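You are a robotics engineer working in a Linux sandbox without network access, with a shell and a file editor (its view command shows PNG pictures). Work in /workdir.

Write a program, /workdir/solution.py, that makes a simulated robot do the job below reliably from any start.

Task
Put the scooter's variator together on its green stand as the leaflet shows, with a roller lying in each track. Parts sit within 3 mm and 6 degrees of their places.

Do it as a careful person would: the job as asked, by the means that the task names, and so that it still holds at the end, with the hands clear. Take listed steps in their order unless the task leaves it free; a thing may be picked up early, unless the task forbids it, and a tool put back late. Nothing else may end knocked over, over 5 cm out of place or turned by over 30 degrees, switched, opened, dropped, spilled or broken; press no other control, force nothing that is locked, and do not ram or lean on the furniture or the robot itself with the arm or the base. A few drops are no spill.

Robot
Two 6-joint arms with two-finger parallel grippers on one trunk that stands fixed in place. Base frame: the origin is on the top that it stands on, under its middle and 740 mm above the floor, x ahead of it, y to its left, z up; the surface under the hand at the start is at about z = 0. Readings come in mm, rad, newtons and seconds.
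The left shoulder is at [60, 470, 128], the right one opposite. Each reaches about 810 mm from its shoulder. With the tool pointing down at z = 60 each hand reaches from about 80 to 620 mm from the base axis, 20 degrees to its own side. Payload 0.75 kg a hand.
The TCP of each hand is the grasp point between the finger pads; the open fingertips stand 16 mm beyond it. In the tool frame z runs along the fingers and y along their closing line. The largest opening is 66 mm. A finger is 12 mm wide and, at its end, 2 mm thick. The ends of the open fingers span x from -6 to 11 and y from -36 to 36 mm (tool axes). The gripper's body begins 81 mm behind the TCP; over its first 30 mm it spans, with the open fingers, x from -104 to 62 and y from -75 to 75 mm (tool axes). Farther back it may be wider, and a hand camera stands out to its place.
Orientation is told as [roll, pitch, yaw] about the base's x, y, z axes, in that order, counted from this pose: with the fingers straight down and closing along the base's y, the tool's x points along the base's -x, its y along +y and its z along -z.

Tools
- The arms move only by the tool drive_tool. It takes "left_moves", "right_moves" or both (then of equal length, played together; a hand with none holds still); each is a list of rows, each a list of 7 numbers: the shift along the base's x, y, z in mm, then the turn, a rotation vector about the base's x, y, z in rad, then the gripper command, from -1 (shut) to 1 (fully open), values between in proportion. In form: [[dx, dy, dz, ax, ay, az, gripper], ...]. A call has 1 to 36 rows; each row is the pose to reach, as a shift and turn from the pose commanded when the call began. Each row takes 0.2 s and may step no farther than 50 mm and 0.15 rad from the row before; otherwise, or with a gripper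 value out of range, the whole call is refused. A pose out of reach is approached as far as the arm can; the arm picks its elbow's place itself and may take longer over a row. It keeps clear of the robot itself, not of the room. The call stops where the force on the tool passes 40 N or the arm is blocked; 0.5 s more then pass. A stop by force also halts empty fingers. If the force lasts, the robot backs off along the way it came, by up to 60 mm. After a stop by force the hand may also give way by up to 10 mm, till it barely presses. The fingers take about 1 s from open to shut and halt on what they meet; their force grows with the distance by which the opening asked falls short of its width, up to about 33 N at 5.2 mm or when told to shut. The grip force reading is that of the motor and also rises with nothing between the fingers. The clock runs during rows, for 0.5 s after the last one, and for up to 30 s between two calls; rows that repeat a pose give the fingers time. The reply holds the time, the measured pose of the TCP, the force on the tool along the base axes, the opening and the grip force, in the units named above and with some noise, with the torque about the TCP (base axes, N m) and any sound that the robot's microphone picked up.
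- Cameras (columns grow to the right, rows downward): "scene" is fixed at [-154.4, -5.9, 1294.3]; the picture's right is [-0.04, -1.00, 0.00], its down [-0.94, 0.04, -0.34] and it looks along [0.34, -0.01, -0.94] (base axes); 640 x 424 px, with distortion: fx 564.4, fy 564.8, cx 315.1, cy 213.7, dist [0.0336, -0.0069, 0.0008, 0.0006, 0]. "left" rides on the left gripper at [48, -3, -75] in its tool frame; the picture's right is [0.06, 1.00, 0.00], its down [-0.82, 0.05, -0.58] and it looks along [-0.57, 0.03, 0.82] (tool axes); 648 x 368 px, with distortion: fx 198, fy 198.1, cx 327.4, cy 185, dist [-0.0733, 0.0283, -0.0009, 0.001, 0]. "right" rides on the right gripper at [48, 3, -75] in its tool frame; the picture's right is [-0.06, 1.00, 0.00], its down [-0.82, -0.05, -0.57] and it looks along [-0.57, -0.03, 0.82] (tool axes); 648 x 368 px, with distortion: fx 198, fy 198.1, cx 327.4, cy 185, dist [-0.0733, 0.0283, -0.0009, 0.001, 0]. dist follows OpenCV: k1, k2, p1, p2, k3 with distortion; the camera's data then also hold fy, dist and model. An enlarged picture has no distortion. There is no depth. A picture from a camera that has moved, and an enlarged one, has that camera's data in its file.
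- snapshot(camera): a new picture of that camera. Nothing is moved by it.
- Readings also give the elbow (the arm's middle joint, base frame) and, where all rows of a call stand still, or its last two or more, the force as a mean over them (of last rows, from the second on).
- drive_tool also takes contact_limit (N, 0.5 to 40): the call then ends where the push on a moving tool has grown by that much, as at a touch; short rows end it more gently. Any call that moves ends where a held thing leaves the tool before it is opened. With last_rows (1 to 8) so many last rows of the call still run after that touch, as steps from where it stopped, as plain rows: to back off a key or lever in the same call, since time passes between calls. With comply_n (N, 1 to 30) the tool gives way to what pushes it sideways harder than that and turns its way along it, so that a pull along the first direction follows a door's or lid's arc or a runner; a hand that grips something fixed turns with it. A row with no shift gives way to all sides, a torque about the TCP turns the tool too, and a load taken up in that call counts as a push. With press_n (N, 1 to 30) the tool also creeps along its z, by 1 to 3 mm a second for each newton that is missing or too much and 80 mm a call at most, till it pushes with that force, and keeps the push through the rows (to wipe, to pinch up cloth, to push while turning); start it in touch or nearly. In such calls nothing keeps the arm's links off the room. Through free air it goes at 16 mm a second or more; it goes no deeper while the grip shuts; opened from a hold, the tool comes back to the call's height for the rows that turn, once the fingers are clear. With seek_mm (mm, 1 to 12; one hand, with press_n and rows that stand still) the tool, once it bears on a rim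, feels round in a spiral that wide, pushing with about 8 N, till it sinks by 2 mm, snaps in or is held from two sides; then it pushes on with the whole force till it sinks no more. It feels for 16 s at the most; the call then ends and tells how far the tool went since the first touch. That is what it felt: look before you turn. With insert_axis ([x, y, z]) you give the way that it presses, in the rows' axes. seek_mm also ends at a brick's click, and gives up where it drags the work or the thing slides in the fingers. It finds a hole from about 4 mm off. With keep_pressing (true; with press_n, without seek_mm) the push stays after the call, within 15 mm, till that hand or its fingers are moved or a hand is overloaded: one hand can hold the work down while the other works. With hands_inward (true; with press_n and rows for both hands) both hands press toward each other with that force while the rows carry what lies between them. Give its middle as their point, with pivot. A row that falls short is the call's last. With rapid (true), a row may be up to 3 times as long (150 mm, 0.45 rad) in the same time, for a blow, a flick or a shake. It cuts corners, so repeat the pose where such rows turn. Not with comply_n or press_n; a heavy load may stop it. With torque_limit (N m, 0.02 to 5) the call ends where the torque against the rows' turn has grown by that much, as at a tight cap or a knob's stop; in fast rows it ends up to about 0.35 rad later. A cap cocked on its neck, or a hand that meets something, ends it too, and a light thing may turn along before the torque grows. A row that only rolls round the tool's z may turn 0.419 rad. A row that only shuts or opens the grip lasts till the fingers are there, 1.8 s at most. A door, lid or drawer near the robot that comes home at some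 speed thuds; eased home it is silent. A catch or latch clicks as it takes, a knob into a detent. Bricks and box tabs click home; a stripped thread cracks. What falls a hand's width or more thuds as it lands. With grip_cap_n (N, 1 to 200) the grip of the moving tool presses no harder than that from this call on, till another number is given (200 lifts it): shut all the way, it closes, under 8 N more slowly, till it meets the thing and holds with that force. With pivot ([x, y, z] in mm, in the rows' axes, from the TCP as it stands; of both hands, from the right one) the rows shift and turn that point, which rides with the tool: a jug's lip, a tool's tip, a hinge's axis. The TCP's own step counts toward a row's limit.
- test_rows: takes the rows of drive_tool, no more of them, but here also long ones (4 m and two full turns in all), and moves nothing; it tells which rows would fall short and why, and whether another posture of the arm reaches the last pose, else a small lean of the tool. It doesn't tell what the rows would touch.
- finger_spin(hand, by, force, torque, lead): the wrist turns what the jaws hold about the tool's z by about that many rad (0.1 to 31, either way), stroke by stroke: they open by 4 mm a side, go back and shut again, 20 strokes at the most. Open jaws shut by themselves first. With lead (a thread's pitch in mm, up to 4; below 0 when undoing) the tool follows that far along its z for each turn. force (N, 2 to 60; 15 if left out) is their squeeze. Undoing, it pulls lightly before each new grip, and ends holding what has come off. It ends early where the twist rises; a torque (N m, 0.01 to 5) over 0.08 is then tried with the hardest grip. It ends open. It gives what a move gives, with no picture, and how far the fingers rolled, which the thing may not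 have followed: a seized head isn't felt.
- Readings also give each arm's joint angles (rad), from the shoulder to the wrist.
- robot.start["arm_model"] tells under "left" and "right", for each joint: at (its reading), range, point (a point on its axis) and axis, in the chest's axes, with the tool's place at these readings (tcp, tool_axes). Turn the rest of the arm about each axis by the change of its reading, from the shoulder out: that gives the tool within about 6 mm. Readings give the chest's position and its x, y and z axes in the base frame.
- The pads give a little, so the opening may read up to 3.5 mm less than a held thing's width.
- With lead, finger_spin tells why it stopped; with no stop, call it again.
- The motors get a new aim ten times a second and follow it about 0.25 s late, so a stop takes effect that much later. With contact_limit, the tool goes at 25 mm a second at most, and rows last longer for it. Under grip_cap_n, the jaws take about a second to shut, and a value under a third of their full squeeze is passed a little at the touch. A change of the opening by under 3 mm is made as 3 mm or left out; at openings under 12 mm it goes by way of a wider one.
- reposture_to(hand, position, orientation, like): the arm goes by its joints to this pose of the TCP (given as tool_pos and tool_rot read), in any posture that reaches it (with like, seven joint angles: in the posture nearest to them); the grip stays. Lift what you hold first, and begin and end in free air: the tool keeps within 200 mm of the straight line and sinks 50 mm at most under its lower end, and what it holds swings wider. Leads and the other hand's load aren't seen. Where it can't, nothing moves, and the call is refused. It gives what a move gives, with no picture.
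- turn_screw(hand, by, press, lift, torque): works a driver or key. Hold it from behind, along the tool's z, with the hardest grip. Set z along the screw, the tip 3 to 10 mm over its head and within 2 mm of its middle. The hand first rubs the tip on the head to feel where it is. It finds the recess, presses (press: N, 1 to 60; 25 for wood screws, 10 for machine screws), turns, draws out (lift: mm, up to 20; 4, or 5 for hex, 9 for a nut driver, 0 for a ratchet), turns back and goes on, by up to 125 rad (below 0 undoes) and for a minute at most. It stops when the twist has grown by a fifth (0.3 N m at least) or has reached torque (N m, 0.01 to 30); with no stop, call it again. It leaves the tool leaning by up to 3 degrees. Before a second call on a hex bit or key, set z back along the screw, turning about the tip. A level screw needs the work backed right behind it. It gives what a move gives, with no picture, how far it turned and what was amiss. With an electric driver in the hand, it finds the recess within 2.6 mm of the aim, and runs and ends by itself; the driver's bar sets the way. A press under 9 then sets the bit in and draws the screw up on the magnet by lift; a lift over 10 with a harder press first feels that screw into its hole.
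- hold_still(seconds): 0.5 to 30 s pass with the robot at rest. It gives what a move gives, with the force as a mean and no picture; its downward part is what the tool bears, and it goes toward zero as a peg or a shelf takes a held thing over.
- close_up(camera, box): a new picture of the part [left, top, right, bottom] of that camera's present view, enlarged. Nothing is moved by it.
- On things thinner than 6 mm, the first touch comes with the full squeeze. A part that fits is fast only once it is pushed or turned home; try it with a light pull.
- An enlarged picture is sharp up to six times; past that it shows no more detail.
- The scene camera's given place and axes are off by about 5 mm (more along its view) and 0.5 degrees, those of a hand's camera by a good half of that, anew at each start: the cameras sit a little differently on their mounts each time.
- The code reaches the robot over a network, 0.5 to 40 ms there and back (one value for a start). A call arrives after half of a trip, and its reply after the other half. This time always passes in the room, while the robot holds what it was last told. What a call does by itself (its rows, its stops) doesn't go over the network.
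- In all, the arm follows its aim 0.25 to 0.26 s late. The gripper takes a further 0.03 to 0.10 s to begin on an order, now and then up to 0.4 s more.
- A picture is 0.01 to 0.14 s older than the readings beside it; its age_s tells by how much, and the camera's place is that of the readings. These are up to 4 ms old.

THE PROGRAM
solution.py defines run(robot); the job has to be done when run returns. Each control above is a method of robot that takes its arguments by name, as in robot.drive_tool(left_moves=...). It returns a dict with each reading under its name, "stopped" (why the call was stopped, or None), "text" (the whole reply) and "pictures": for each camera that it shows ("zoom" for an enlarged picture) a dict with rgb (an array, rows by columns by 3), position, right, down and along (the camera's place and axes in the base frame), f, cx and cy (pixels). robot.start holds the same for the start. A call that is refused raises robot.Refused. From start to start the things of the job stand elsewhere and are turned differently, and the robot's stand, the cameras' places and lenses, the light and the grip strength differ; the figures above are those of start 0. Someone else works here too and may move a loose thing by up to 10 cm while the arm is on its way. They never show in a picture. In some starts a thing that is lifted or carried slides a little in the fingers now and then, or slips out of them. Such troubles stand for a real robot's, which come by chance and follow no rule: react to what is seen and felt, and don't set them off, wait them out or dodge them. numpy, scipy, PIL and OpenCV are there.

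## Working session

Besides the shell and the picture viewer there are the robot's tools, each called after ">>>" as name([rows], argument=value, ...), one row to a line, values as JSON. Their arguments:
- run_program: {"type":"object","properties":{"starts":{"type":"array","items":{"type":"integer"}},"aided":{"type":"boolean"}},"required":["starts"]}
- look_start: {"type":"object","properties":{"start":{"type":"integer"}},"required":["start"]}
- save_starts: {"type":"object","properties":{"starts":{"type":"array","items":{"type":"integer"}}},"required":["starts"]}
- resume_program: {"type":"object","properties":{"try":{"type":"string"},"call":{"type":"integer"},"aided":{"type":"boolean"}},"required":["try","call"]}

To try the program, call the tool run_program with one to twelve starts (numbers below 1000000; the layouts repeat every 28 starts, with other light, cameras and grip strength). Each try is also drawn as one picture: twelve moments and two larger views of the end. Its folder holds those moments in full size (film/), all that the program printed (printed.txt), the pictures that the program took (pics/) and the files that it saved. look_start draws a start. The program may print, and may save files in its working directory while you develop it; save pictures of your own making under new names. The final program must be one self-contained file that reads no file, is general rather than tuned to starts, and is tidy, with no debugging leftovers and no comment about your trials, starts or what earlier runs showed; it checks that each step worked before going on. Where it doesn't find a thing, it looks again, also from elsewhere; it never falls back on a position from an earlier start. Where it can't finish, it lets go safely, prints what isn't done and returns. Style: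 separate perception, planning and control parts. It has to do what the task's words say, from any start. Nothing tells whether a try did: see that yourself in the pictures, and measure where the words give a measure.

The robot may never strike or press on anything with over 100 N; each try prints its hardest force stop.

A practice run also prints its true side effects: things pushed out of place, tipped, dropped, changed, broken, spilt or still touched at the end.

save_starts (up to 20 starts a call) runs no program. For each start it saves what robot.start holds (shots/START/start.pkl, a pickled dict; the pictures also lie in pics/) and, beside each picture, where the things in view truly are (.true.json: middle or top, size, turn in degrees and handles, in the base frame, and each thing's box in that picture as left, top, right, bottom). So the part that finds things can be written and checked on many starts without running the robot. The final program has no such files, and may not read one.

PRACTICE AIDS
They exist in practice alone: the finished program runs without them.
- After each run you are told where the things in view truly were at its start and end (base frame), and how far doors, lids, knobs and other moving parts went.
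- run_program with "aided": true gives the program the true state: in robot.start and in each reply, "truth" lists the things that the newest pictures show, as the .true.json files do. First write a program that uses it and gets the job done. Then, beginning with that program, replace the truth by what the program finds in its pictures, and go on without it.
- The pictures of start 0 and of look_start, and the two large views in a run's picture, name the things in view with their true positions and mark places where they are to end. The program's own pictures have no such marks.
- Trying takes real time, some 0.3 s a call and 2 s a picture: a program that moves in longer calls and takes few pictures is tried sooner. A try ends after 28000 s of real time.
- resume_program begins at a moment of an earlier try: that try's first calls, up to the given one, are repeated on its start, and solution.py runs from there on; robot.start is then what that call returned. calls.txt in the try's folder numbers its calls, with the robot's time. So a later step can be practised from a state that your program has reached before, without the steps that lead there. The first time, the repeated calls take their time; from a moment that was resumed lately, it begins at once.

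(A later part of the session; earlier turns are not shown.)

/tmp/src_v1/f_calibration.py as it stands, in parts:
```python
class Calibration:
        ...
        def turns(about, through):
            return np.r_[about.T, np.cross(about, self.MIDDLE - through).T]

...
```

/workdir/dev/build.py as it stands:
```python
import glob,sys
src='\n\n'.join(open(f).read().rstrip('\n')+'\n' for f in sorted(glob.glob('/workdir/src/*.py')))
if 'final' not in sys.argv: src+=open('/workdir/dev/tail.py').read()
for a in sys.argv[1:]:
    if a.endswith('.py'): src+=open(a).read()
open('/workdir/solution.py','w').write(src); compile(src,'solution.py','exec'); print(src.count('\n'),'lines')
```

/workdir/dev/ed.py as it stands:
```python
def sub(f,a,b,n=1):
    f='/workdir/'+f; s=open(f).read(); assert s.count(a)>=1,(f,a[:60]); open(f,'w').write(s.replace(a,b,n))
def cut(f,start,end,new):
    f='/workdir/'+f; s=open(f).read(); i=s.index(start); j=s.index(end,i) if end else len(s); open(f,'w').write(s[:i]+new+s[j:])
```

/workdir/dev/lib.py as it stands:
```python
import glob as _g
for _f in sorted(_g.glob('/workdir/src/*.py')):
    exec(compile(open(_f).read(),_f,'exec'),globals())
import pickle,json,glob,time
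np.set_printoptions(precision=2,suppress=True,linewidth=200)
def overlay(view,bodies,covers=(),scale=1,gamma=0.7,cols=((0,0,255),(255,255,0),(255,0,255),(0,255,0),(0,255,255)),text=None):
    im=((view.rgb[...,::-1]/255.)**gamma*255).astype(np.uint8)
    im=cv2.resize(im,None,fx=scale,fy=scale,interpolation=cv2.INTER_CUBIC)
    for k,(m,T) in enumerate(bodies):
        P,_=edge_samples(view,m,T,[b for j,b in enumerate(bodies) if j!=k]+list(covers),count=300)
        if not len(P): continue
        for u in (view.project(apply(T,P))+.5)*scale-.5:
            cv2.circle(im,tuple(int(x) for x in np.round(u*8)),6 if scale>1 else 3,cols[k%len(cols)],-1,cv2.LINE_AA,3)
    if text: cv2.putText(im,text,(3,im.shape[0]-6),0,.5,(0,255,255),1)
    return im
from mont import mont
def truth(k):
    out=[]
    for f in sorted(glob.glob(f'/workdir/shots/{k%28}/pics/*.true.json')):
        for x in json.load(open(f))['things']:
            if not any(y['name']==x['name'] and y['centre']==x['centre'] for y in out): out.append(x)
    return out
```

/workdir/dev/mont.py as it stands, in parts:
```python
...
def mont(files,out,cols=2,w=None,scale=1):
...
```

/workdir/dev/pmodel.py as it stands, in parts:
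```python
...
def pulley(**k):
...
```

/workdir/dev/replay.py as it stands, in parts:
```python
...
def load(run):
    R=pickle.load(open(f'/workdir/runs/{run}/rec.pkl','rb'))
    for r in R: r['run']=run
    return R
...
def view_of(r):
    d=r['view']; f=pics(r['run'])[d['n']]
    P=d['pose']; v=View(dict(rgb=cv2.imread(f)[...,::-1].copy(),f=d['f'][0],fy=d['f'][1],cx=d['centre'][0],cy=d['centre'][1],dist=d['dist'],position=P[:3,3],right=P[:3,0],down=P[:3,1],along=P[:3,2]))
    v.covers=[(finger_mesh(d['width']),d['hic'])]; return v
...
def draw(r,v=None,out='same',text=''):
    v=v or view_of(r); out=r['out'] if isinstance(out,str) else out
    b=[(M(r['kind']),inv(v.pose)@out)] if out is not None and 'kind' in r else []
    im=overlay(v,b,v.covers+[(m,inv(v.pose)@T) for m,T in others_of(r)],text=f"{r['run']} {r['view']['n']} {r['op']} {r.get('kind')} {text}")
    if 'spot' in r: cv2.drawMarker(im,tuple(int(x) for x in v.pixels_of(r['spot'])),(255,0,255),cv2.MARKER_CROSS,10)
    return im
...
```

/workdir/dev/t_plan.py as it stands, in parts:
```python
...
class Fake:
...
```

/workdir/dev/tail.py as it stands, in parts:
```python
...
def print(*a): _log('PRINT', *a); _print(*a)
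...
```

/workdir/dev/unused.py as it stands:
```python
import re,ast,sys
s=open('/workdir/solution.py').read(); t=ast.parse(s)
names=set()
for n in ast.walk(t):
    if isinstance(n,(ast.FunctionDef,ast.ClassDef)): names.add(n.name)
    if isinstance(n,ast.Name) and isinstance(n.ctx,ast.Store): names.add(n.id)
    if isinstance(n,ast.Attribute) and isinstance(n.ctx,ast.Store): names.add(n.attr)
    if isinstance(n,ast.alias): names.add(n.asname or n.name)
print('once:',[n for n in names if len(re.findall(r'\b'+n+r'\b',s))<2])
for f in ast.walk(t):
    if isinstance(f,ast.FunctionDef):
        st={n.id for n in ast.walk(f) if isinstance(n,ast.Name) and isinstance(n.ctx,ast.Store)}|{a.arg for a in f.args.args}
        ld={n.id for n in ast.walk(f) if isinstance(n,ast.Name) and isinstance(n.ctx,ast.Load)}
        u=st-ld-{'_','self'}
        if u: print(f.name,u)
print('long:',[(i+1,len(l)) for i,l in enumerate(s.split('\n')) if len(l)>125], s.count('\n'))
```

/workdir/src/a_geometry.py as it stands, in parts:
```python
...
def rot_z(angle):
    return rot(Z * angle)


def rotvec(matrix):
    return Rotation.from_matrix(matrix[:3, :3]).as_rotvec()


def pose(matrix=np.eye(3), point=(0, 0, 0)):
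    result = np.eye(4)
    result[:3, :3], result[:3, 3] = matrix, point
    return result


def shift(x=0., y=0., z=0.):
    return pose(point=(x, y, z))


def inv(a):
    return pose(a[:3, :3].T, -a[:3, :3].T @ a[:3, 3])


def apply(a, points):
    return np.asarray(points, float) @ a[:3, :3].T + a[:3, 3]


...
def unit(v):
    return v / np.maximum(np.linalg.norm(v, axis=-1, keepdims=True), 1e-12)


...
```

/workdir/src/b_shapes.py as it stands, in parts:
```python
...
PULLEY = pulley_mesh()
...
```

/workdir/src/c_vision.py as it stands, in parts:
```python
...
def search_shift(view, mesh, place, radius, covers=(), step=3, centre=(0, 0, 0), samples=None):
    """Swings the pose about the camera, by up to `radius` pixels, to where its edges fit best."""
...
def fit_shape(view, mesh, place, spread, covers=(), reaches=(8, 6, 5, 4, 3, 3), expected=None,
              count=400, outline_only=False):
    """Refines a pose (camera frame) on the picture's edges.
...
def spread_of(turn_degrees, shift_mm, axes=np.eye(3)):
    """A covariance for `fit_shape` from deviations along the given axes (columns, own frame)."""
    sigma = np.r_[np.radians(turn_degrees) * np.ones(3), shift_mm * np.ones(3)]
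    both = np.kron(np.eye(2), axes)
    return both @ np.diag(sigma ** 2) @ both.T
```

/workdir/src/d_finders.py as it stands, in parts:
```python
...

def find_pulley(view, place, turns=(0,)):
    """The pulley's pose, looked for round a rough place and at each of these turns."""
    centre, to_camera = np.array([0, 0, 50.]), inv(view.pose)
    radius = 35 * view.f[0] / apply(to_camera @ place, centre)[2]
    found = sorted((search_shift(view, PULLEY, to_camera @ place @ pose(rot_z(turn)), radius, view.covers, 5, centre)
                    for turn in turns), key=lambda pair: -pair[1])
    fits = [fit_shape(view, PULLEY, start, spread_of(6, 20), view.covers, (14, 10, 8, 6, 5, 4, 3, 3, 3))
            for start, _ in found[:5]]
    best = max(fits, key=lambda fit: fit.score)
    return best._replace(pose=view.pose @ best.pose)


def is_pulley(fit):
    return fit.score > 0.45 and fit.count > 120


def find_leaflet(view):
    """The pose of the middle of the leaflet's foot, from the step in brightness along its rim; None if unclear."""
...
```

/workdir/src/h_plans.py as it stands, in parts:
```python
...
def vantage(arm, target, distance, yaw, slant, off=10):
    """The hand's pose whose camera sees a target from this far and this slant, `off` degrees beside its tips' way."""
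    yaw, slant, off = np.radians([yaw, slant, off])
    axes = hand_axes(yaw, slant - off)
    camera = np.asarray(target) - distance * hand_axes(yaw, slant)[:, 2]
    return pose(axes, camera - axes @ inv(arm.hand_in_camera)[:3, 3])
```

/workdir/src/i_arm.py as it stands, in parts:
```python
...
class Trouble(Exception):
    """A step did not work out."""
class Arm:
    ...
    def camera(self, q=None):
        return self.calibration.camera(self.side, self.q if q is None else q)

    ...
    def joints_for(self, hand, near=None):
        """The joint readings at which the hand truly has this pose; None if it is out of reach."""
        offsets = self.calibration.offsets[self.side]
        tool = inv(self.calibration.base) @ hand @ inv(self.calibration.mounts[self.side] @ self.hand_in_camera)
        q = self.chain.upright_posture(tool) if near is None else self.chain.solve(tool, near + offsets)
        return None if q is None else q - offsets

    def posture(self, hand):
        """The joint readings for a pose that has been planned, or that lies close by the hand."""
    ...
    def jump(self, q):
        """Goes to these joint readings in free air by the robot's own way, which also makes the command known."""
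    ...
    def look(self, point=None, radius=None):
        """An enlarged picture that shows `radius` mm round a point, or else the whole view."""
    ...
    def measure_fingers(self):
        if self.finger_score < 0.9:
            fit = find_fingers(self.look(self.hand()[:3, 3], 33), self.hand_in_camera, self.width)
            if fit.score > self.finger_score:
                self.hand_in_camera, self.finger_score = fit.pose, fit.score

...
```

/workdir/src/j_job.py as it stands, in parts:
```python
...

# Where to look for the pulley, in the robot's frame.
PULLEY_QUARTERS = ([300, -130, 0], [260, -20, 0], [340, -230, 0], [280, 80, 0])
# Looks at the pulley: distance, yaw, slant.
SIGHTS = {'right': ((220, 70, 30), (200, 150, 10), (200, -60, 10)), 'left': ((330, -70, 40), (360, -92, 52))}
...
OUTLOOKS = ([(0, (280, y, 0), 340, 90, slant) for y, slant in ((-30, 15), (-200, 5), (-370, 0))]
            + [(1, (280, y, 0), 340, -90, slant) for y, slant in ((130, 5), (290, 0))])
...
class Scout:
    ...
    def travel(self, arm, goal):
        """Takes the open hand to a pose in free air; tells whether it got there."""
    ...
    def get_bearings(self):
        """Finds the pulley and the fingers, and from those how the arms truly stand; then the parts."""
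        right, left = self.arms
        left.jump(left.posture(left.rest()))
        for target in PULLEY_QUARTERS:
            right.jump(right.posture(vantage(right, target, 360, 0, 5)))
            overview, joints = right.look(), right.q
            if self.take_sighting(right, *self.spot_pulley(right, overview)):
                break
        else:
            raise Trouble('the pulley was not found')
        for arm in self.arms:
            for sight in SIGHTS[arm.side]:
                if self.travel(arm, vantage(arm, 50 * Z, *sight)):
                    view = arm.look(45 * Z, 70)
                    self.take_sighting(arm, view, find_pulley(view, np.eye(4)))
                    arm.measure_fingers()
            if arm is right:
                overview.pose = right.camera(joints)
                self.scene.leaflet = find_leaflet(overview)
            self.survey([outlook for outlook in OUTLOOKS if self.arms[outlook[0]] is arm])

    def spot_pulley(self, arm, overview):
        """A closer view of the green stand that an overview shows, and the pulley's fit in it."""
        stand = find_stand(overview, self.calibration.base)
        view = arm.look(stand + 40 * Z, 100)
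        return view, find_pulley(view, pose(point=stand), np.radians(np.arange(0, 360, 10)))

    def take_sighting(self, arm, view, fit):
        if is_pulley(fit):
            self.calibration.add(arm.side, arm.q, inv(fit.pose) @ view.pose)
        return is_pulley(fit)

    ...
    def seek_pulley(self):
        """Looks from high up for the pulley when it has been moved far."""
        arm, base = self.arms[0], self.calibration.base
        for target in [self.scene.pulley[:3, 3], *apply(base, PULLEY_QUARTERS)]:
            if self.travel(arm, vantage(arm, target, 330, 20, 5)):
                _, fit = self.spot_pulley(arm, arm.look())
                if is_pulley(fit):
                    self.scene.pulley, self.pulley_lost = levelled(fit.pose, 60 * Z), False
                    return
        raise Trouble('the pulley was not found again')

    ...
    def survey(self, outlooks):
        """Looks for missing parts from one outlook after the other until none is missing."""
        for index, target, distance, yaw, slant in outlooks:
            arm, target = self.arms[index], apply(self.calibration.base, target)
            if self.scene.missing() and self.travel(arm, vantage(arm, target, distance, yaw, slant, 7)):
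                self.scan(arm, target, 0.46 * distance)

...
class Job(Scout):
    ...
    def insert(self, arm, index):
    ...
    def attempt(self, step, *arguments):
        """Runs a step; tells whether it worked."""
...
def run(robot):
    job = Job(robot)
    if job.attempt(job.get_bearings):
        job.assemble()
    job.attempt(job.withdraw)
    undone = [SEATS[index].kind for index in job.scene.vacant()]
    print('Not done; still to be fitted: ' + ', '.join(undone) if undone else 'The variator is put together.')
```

```bash
cd /workdir/dev && cat > t_p0.py <<'E'
from replay import *
from t_plan import Fake
R=load('027_start204'); r=R[0]; v=view_of(r)
ims=[draw(r,v)]
print(r['out'])
for dz in (0,-15,15):
    f=find_pulley(v,pose(point=r['out'][:3,3]*[1,1,0]+[0,0,dz]),np.radians(np.arange(0,360,10))); print(dz,f.score,f.count,f.pose[:3,3],np.degrees(rotvec(f.pose))); ims.append(draw(r,v,f.pose))
mont(ims,'/tmp/a.png',2,scale=1)
job=Job(Fake(0)); a=job.arms[0]
for t in PULLEY_QUARTERS: print(t,[a.joints_for(vantage(a,t,d,y,5)) is not None for d,y in((360,0),(320,0),(330,20),(300,45),(300,90))])
E
OMP_NUM_THREADS=1 python t_p0.py; grep -h -m1 "sight right" ../runs/02[0-7]_*/log.txt | awk '{print $6}' | sort | uniq -c | awk '{printf "%s:%s ",$2,$1}'; sed -n 147,210p ../src/c_vision.py
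```

```text
[[  1.    -0.02  -0.02 354.27]
 [  0.02   1.     0.02 -63.87]
 [  0.02  -0.02   1.    12.05]
 [  0.     0.     0.     1.  ]]
0 0.40838575397729093 707 [352.34 -65.08  21.67] [-3.16 -0.95  2.35]
-15 0.3102879525857132 703 [362.58 -56.88   9.24] [   8.51   -1.66 -117.26]
15 0.43400919408470034 685 [351.57 -62.77  26.97] [ 0.32 -2.15  3.09]
[300, -130, 0] [True, True, True, True, True]
[260, -20, 0] [False, True, False, False, False]
[340, -230, 0] [True, True, True, True, True]
[280, 80, 0] [False, False, False, False, False]
0.34:1 0.60:3 0.61:4 0.62:4 0.63:10 0.64:4 0.65:6 0.66:4 0.67:6 0.68:7 0.69:3 0.70:4 0.72:3 0.74:1             for k in (-1, 0, 1):
                maps[(direction + k) % 8][max(y - 1, 0):y + 2, max(x - 1, 0):x + 2] = 0


def search_shift(view, mesh, place, radius, covers=(), step=3, centre=(0, 0, 0), samples=None):
    """Swings the pose about the camera, by up to `radius` pixels, to where its edges fit best."""
    cells = edge_cells(view, place, samples or edge_samples(view, mesh, place, covers, 120), step)
    if len(cells) < 12:
        return place, 0.
    maps, n = view.direction_maps(step), int(radius // step)
    total = np.zeros((2 * n + 1, 2 * n + 1), np.float32)
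    height, width = maps[0].shape
    for x, y, direction in cells:
        x0, x1, y0, y1 = max(x - n, 0), min(x + n + 1, width), max(y - n, 0), min(y + n + 1, height)
        if x0 < x1 and y0 < y1:
            total[y0 - y + n:y1 - y + n, x0 - x + n:x1 - x + n] += maps[direction][y0:y1, x0:x1]
    y, x = np.unravel_index(total.argmax(), total.shape)
    middle = apply(place, centre)
    aim = view.rays([view.project(middle) + np.array([x - n, y - n]) * step])[0]
    return pose(swing(middle, aim)) @ place, float(total.max()) / len(cells)


Fit = namedtuple('Fit', 'pose score count')


def evidence(fit):
    return (fit.score - 0.35) * np.sqrt(fit.count)


def fit_shape(view, mesh, place, spread, covers=(), reaches=(8, 6, 5, 4, 3, 3), expected=None,
              count=400, outline_only=False):
    """Refines a pose (camera frame) on the picture's edges.

    `spread` is the covariance of the step (turn, shift; own frame) from the `expected` pose.
    The score is the share of the shape's visible edges that the picture confirms.
    """
    expected = place if expected is None else expected
    prior = np.linalg.inv(spread)
    full = 20. if outline_only else 8.
    for k, reach in enumerate(reaches):
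        if k % 3 == 0:
            points, tangents = edge_samples(view, mesh, place, covers, count, outline_only)
            if len(points) < 12:
                return Fit(place, 0., len(points))
        pixels, normals = image_normals(view, place, points, tangents)
        offsets, weights = nearest_edges(view, pixels, normals, reach, full)
        slope = np.stack([np.sum((view.project(apply(place, points + 1e-3 * e)) - pixels) * normals, 1)
                          for e in np.eye(3)], 1) / 1e-3
        jacobian = np.c_[np.cross(points, slope), slope]
        pull = prior @ pose_step(inv(expected) @ place)
        step = np.zeros(6)
        for _ in range(3):
            weighted = jacobian.T * weights / (1 + ((offsets - jacobian @ step) / (0.3 * reach)) ** 2)
            step = np.linalg.solve(weighted @ jacobian + prior, weighted @ offsets - pull)
        place = place @ step_pose(step)
    agreement = np.exp(-0.5 * ((offsets - jacobian @ step) / 0.8) ** 2)
    return Fit(place, float(np.mean(np.minimum(2.5 * weights, 1) * agreement)), len(points))


def spread_of(turn_degrees, shift_mm, axes=np.eye(3)):
    """A covariance for `fit_shape` from deviations along the given axes (columns, own frame)."""
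    sigma = np.r_[np.radians(turn_degrees) * np.ones(3), shift_mm * np.ones(3)]
    both = np.kron(np.eye(2), axes)
    return both @ np.diag(sigma ** 2) @ both.T
```

View /tmp/a.png

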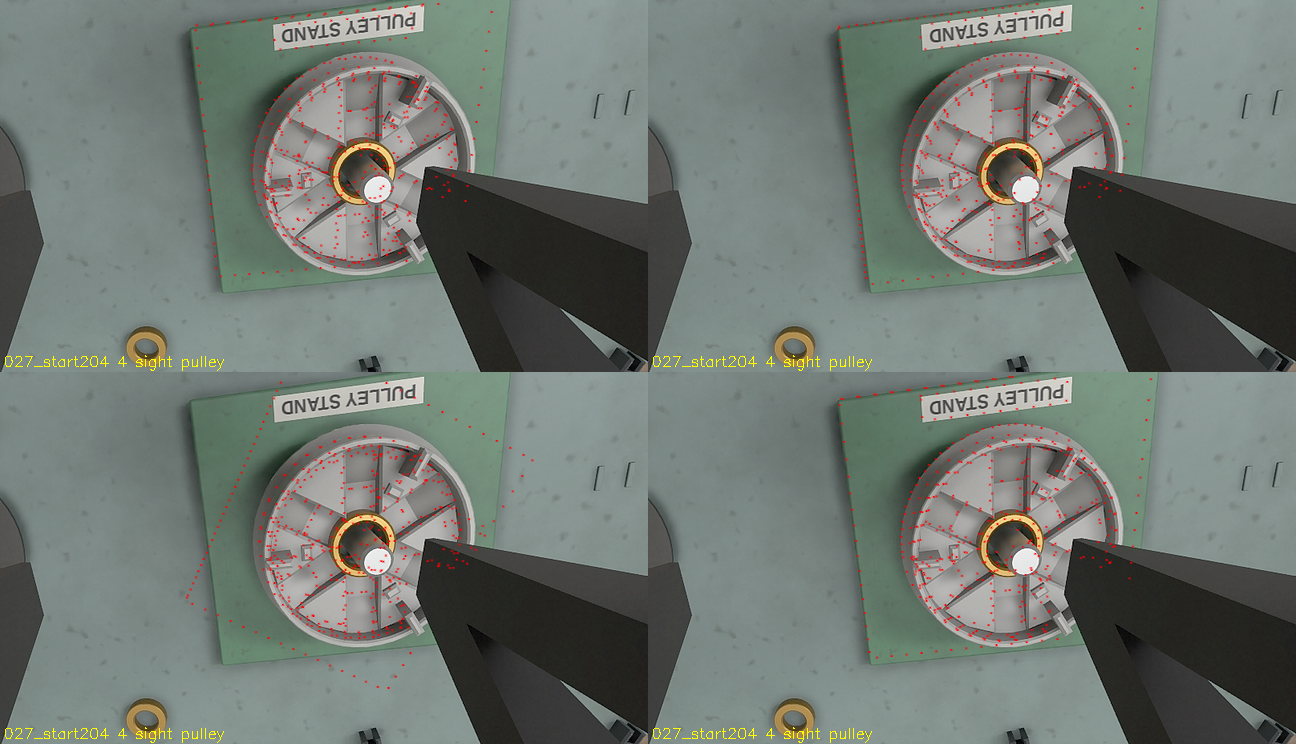

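```bash
cd /workdir/dev && grep -h -m1 "sight right" ../runs/02[0-7]_*/log.txt | sed 's/\[/ /g; s/\]/ /g' | awk '{printf "%.0f ", $11}' | tr ' ' '\n' | sort -n | tr '\n' ' '; echo; cat > t_p0.py <<'E'
from replay import *
R=load('027_start204'); r=R[0]; v=view_of(r)
ims=[]
for dz in (20,30,45,60):
    f=find_pulley(v,pose(point=r['out'][:3,3]*[1,1,0]+[0,0,dz]),np.radians(np.arange(0,360,10))); print(dz,f.score,f.count,f.pose[:3,3],np.degrees(rotvec(f.pose))); ims.append(draw(r,v,f.pose))
mont(ims,'/tmp/a.png',2,scale=1)
print(v.pose, v.f)
E
OMP_NUM_THREADS=1 python t_p0.py; cat ../runs/027_start204/pics/*right*.json | head -c 1500
```

```text
-7 -5 -5 -5 -4 -4 -3 -3 -3 -2 -2 -2 -2 -2 -2 -2 -2 -2 -2 -2 -1 -1 -1 -1 -1 -1 -1 -1 -0 -0 -0 -0 -0 -0 -0 0 0 0 1 1 1 1 1 1 2 2 2 2 3 3 4 4 4 4 4 6 7 8 11 12 
20 0.7285402093120148 688 [352.05 -62.2   36.3 ] [ 1.7  -4.02  3.44]
30 0.7233345163101639 679 [351.78 -62.34  36.61] [ 1.66 -3.83  3.36]
45 0.7350171587631016 684 [351.94 -62.24  36.44] [ 1.7  -3.93  3.4 ]
60 0.62999014442336 679 [351.62 -62.41  36.72] [   5.7     2.44 -176.58]
[[   0.06    0.86    0.51  266.67]
 [   1.     -0.05   -0.03 -128.91]
 [   0.      0.51   -0.86  358.87]
 [   0.      0.      0.      1.  ]] [578.4 578.4]
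{"position": [304.1, -29.4, 295.0], "right": [0.0499, 0.9983, -0.0319], "down": [0.8289, -0.0235, 0.5589], "along": [0.5572, -0.0543, -0.8286], "f": 198.0, "cx": 327.4, "cy": 185.0, "fy": 198.1, "dist": [-0.0733, 0.0283, -0.0009, 0.001, 0], "model": "radial", "age_s": 0.029}{"position": [266.3, -129.6, 358.7], "right": [0.0616, 0.9981, 0.0027], "down": [0.8582, -0.0543, 0.5105], "along": [0.5097, -0.0291, -0.8599], "f": 198.0, "cx": 327.4, "cy": 185.0, "fy": 198.1, "dist": [-0.0733, 0.0283, -0.0009, 0.001, 0], "model": "radial", "age_s": 0.023}
```

```bash
cd /workdir/dev && cat > /tmp/e.py <<'E'
import sys; sys.path.insert(0,'/workdir/dev')
from ed import *
cut('src/d_finders.py','def find_pulley(','def is_pulley','''def find_pulley(view, place, turns=(0,)):
    """The pulley's pose, looked for round a rough place, nearer and farther too, and at each of these turns."""
    centre, expected, fits = 50 * Z, inv(view.pose) @ place, []
    middle = apply(expected, centre)
    for depth in (0, -18, 18, -36):
        found = [search_shift(view, PULLEY, shift(*depth * unit(middle)) @ expected @ pose(rot_z(turn)),
                              45 * view.f[0] / middle[2], view.covers, 5, centre) for turn in turns]
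        fits += [fit_shape(view, PULLEY, start, spread_of(6, 20), view.covers, (14, 10, 8, 6, 5, 4, 3, 3, 3))
                 for start, _ in sorted(found, key=lambda pair: -pair[1])[:5]]
    best = max(fits, key=lambda fit: fit.score * (fit.count > 120))
    return best._replace(pose=view.pose @ best.pose)


''')
sub('src/j_job.py','''# Where to look for the pulley, in the robot's frame.
PULLEY_QUARTERS = ([300, -130, 0], [260, -20, 0], [340, -230, 0], [280, 80, 0])
''','''# Looks for the pulley: target in the robot's frame, distance, yaw.
OVERVIEWS = (((300, -130, 0), 360, 0), ((260, -60, 0), 310, 10), ((340, -230, 0), 330, 20), ((300, -130, 0), 300, 90))
''')
cut('src/j_job.py','''        for target in PULLEY_QUARTERS:''','''    def spot_pulley''','''        for target, distance, yaw in OVERVIEWS:
            right.jump(right.posture(vantage(right, apply(self.calibration.base, target), distance, yaw, 5)))
            overview, joints = right.look(), right.q
            if self.take_sighting(right, *self.spot_pulley(right, overview)):
                break
        else:
            raise Trouble('the pulley was not found')
        for arm in self.arms:
            self.calibrate(arm)
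            if arm is right:
                overview.pose = right.camera(joints)
                self.scene.leaflet = find_leaflet(overview)
            self.survey([outlook for outlook in OUTLOOKS if self.arms[outlook[0]] is arm])

    def calibrate(self, arm):
        """Sights the pulley and the fingers from several sides, and from further ones if that fails."""
        sights, found = SIGHTS[arm.side], 0
        for distance, yaw, slant in sights + tuple((d + 20, yaw + 12, slant + 6) for d, yaw, slant in sights):
            if found < len(sights) and self.travel(arm, vantage(arm, 50 * Z, distance, yaw, slant)):
                view = arm.look(45 * Z, 70)
                found += self.take_sighting(arm, view, find_pulley(view, np.eye(4)))
                arm.measure_fingers()
        if not found:
            raise Trouble(f'the {arm.side} camera does not find the pulley')

''')
sub('src/j_job.py','''        for target in [self.scene.pulley[:3, 3], *apply(base, PULLEY_QUARTERS)]:
            if self.travel(arm, vantage(arm, target, 330, 20, 5)):
''','''        for target, distance, yaw in [(apply(inv(base), self.scene.pulley[:3, 3]), 330, 20), *OVERVIEWS]:
            if self.travel(arm, vantage(arm, apply(base, target), distance, yaw, 5)):
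''')
sub('src/j_job.py','''    if job.attempt(job.get_bearings):
''','''    if any(job.attempt(job.get_bearings) for _ in range(3)):
''')
E
python /tmp/e.py && python build.py final && python unused.py && cat > t_p0.py <<'E'
from replay import *
from t_plan import Fake
job=Job(Fake(0)); a=job.arms[0]
print([a.joints_for(vantage(a,t,d,y,5)) is not None for t,d,y in OVERVIEWS])
for run in sorted(os.listdir('/workdir/runs')):
    if not run.startswith('027'): continue
    R=[r for r in load(run) if r['op']=='sight'][:6]; s=''; t=time.time()
    for k,r in enumerate(R):
        v=view_of(r)
        if k==0: f=find_pulley(v,pose(point=r['out'][:3,3]*[1,1,0]+[5,-5,0]),np.radians(np.arange(0,360,10)))
        else: f=find_pulley(v,np.eye(4))
        s+=' %.2f/%.1f/%.1f'%(f.score,np.linalg.norm(apply(f.pose,55*Z)-apply(r['out'],55*Z)),np.degrees(np.linalg.norm(rotvec(inv(f.pose)@r['out']))))
    print(run,s,'%.0fs'%(time.time()-t),flush=True)
E
OMP_NUM_THREADS=1 python t_p0.py; grep -c "sight left" ../runs/027*/log.txt | cut -d: -f2 | tr '\n' ' '
```

```text
1990 lines
once: ['run']
long: [] 1990
[True, True, True, True]
027_start202  0.64/0.0/0.0 0.76/0.0/0.0 0.73/0.0/0.0 0.76/0.0/0.0 0.79/0.0/0.0 0.67/0.0/0.0 2s
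027_start204  0.74/24.8/4.7 1s
027_start205  0.65/0.0/0.0 0.80/0.0/0.0 0.76/0.0/0.0 0.70/0.0/0.0 0.75/0.0/0.0 0.69/0.1/0.0 2s
027_start207  0.65/0.3/0.3 0.80/0.0/0.0 0.80/0.0/0.0 0.76/0.0/0.0 0.77/0.0/0.0 0.69/0.0/0.0 2s
027_start208  0.71/0.3/0.5 0.84/0.0/0.0 0.81/0.0/0.0 0.77/0.7/0.5 0.78/0.0/0.0 0.69/0.0/0.0 2s
027_start211  0.63/0.0/0.1 0.80/0.0/0.0 0.77/0.0/0.0 0.78/0.0/0.0 0.81/0.0/0.0 0.68/0.0/0.0 2s
027_start212  0.67/0.0/0.0 0.80/0.0/0.0 0.77/0.0/0.0 0.80/0.0/0.1 0.85/0.0/0.0 0.68/0.0/0.0 2s
027_start213  0.66/0.0/0.0 0.79/0.0/0.0 0.77/0.0/0.0 0.75/0.1/0.1 0.74/0.0/0.0 0.69/0.0/0.0 2s
027_start216  0.64/0.0/0.1 0.77/0.0/0.0 0.75/0.0/0.0 0.72/0.8/0.5 0.75/0.0/0.0 0.66/0.0/0.0 2s
027_start218  0.64/0.1/0.2 0.80/0.0/0.0 0.79/0.0/0.0 0.79/0.0/0.0 0.81/0.0/0.0 0.69/0.0/0.0 2s
027_start219  0.71/0.0/0.0 0.82/0.0/0.0 0.82/0.0/0.0 0.81/0.0/0.0 0.79/0.0/0.0 0.71/0.0/0.0 2s
027_start220  0.65/0.1/0.2 0.80/0.0/0.0 0.77/0.0/0.0 0.80/0.0/0.0 0.80/0.0/0.0 0.68/0.0/0.0 2s
2 0 2 2 2 2 2 2 2 2 2 2 
```

```bash
cd /workdir && python dev/build.py && rm -rf 026_start* && cp -r src backup/src_028
```

```text
2077 lines
```

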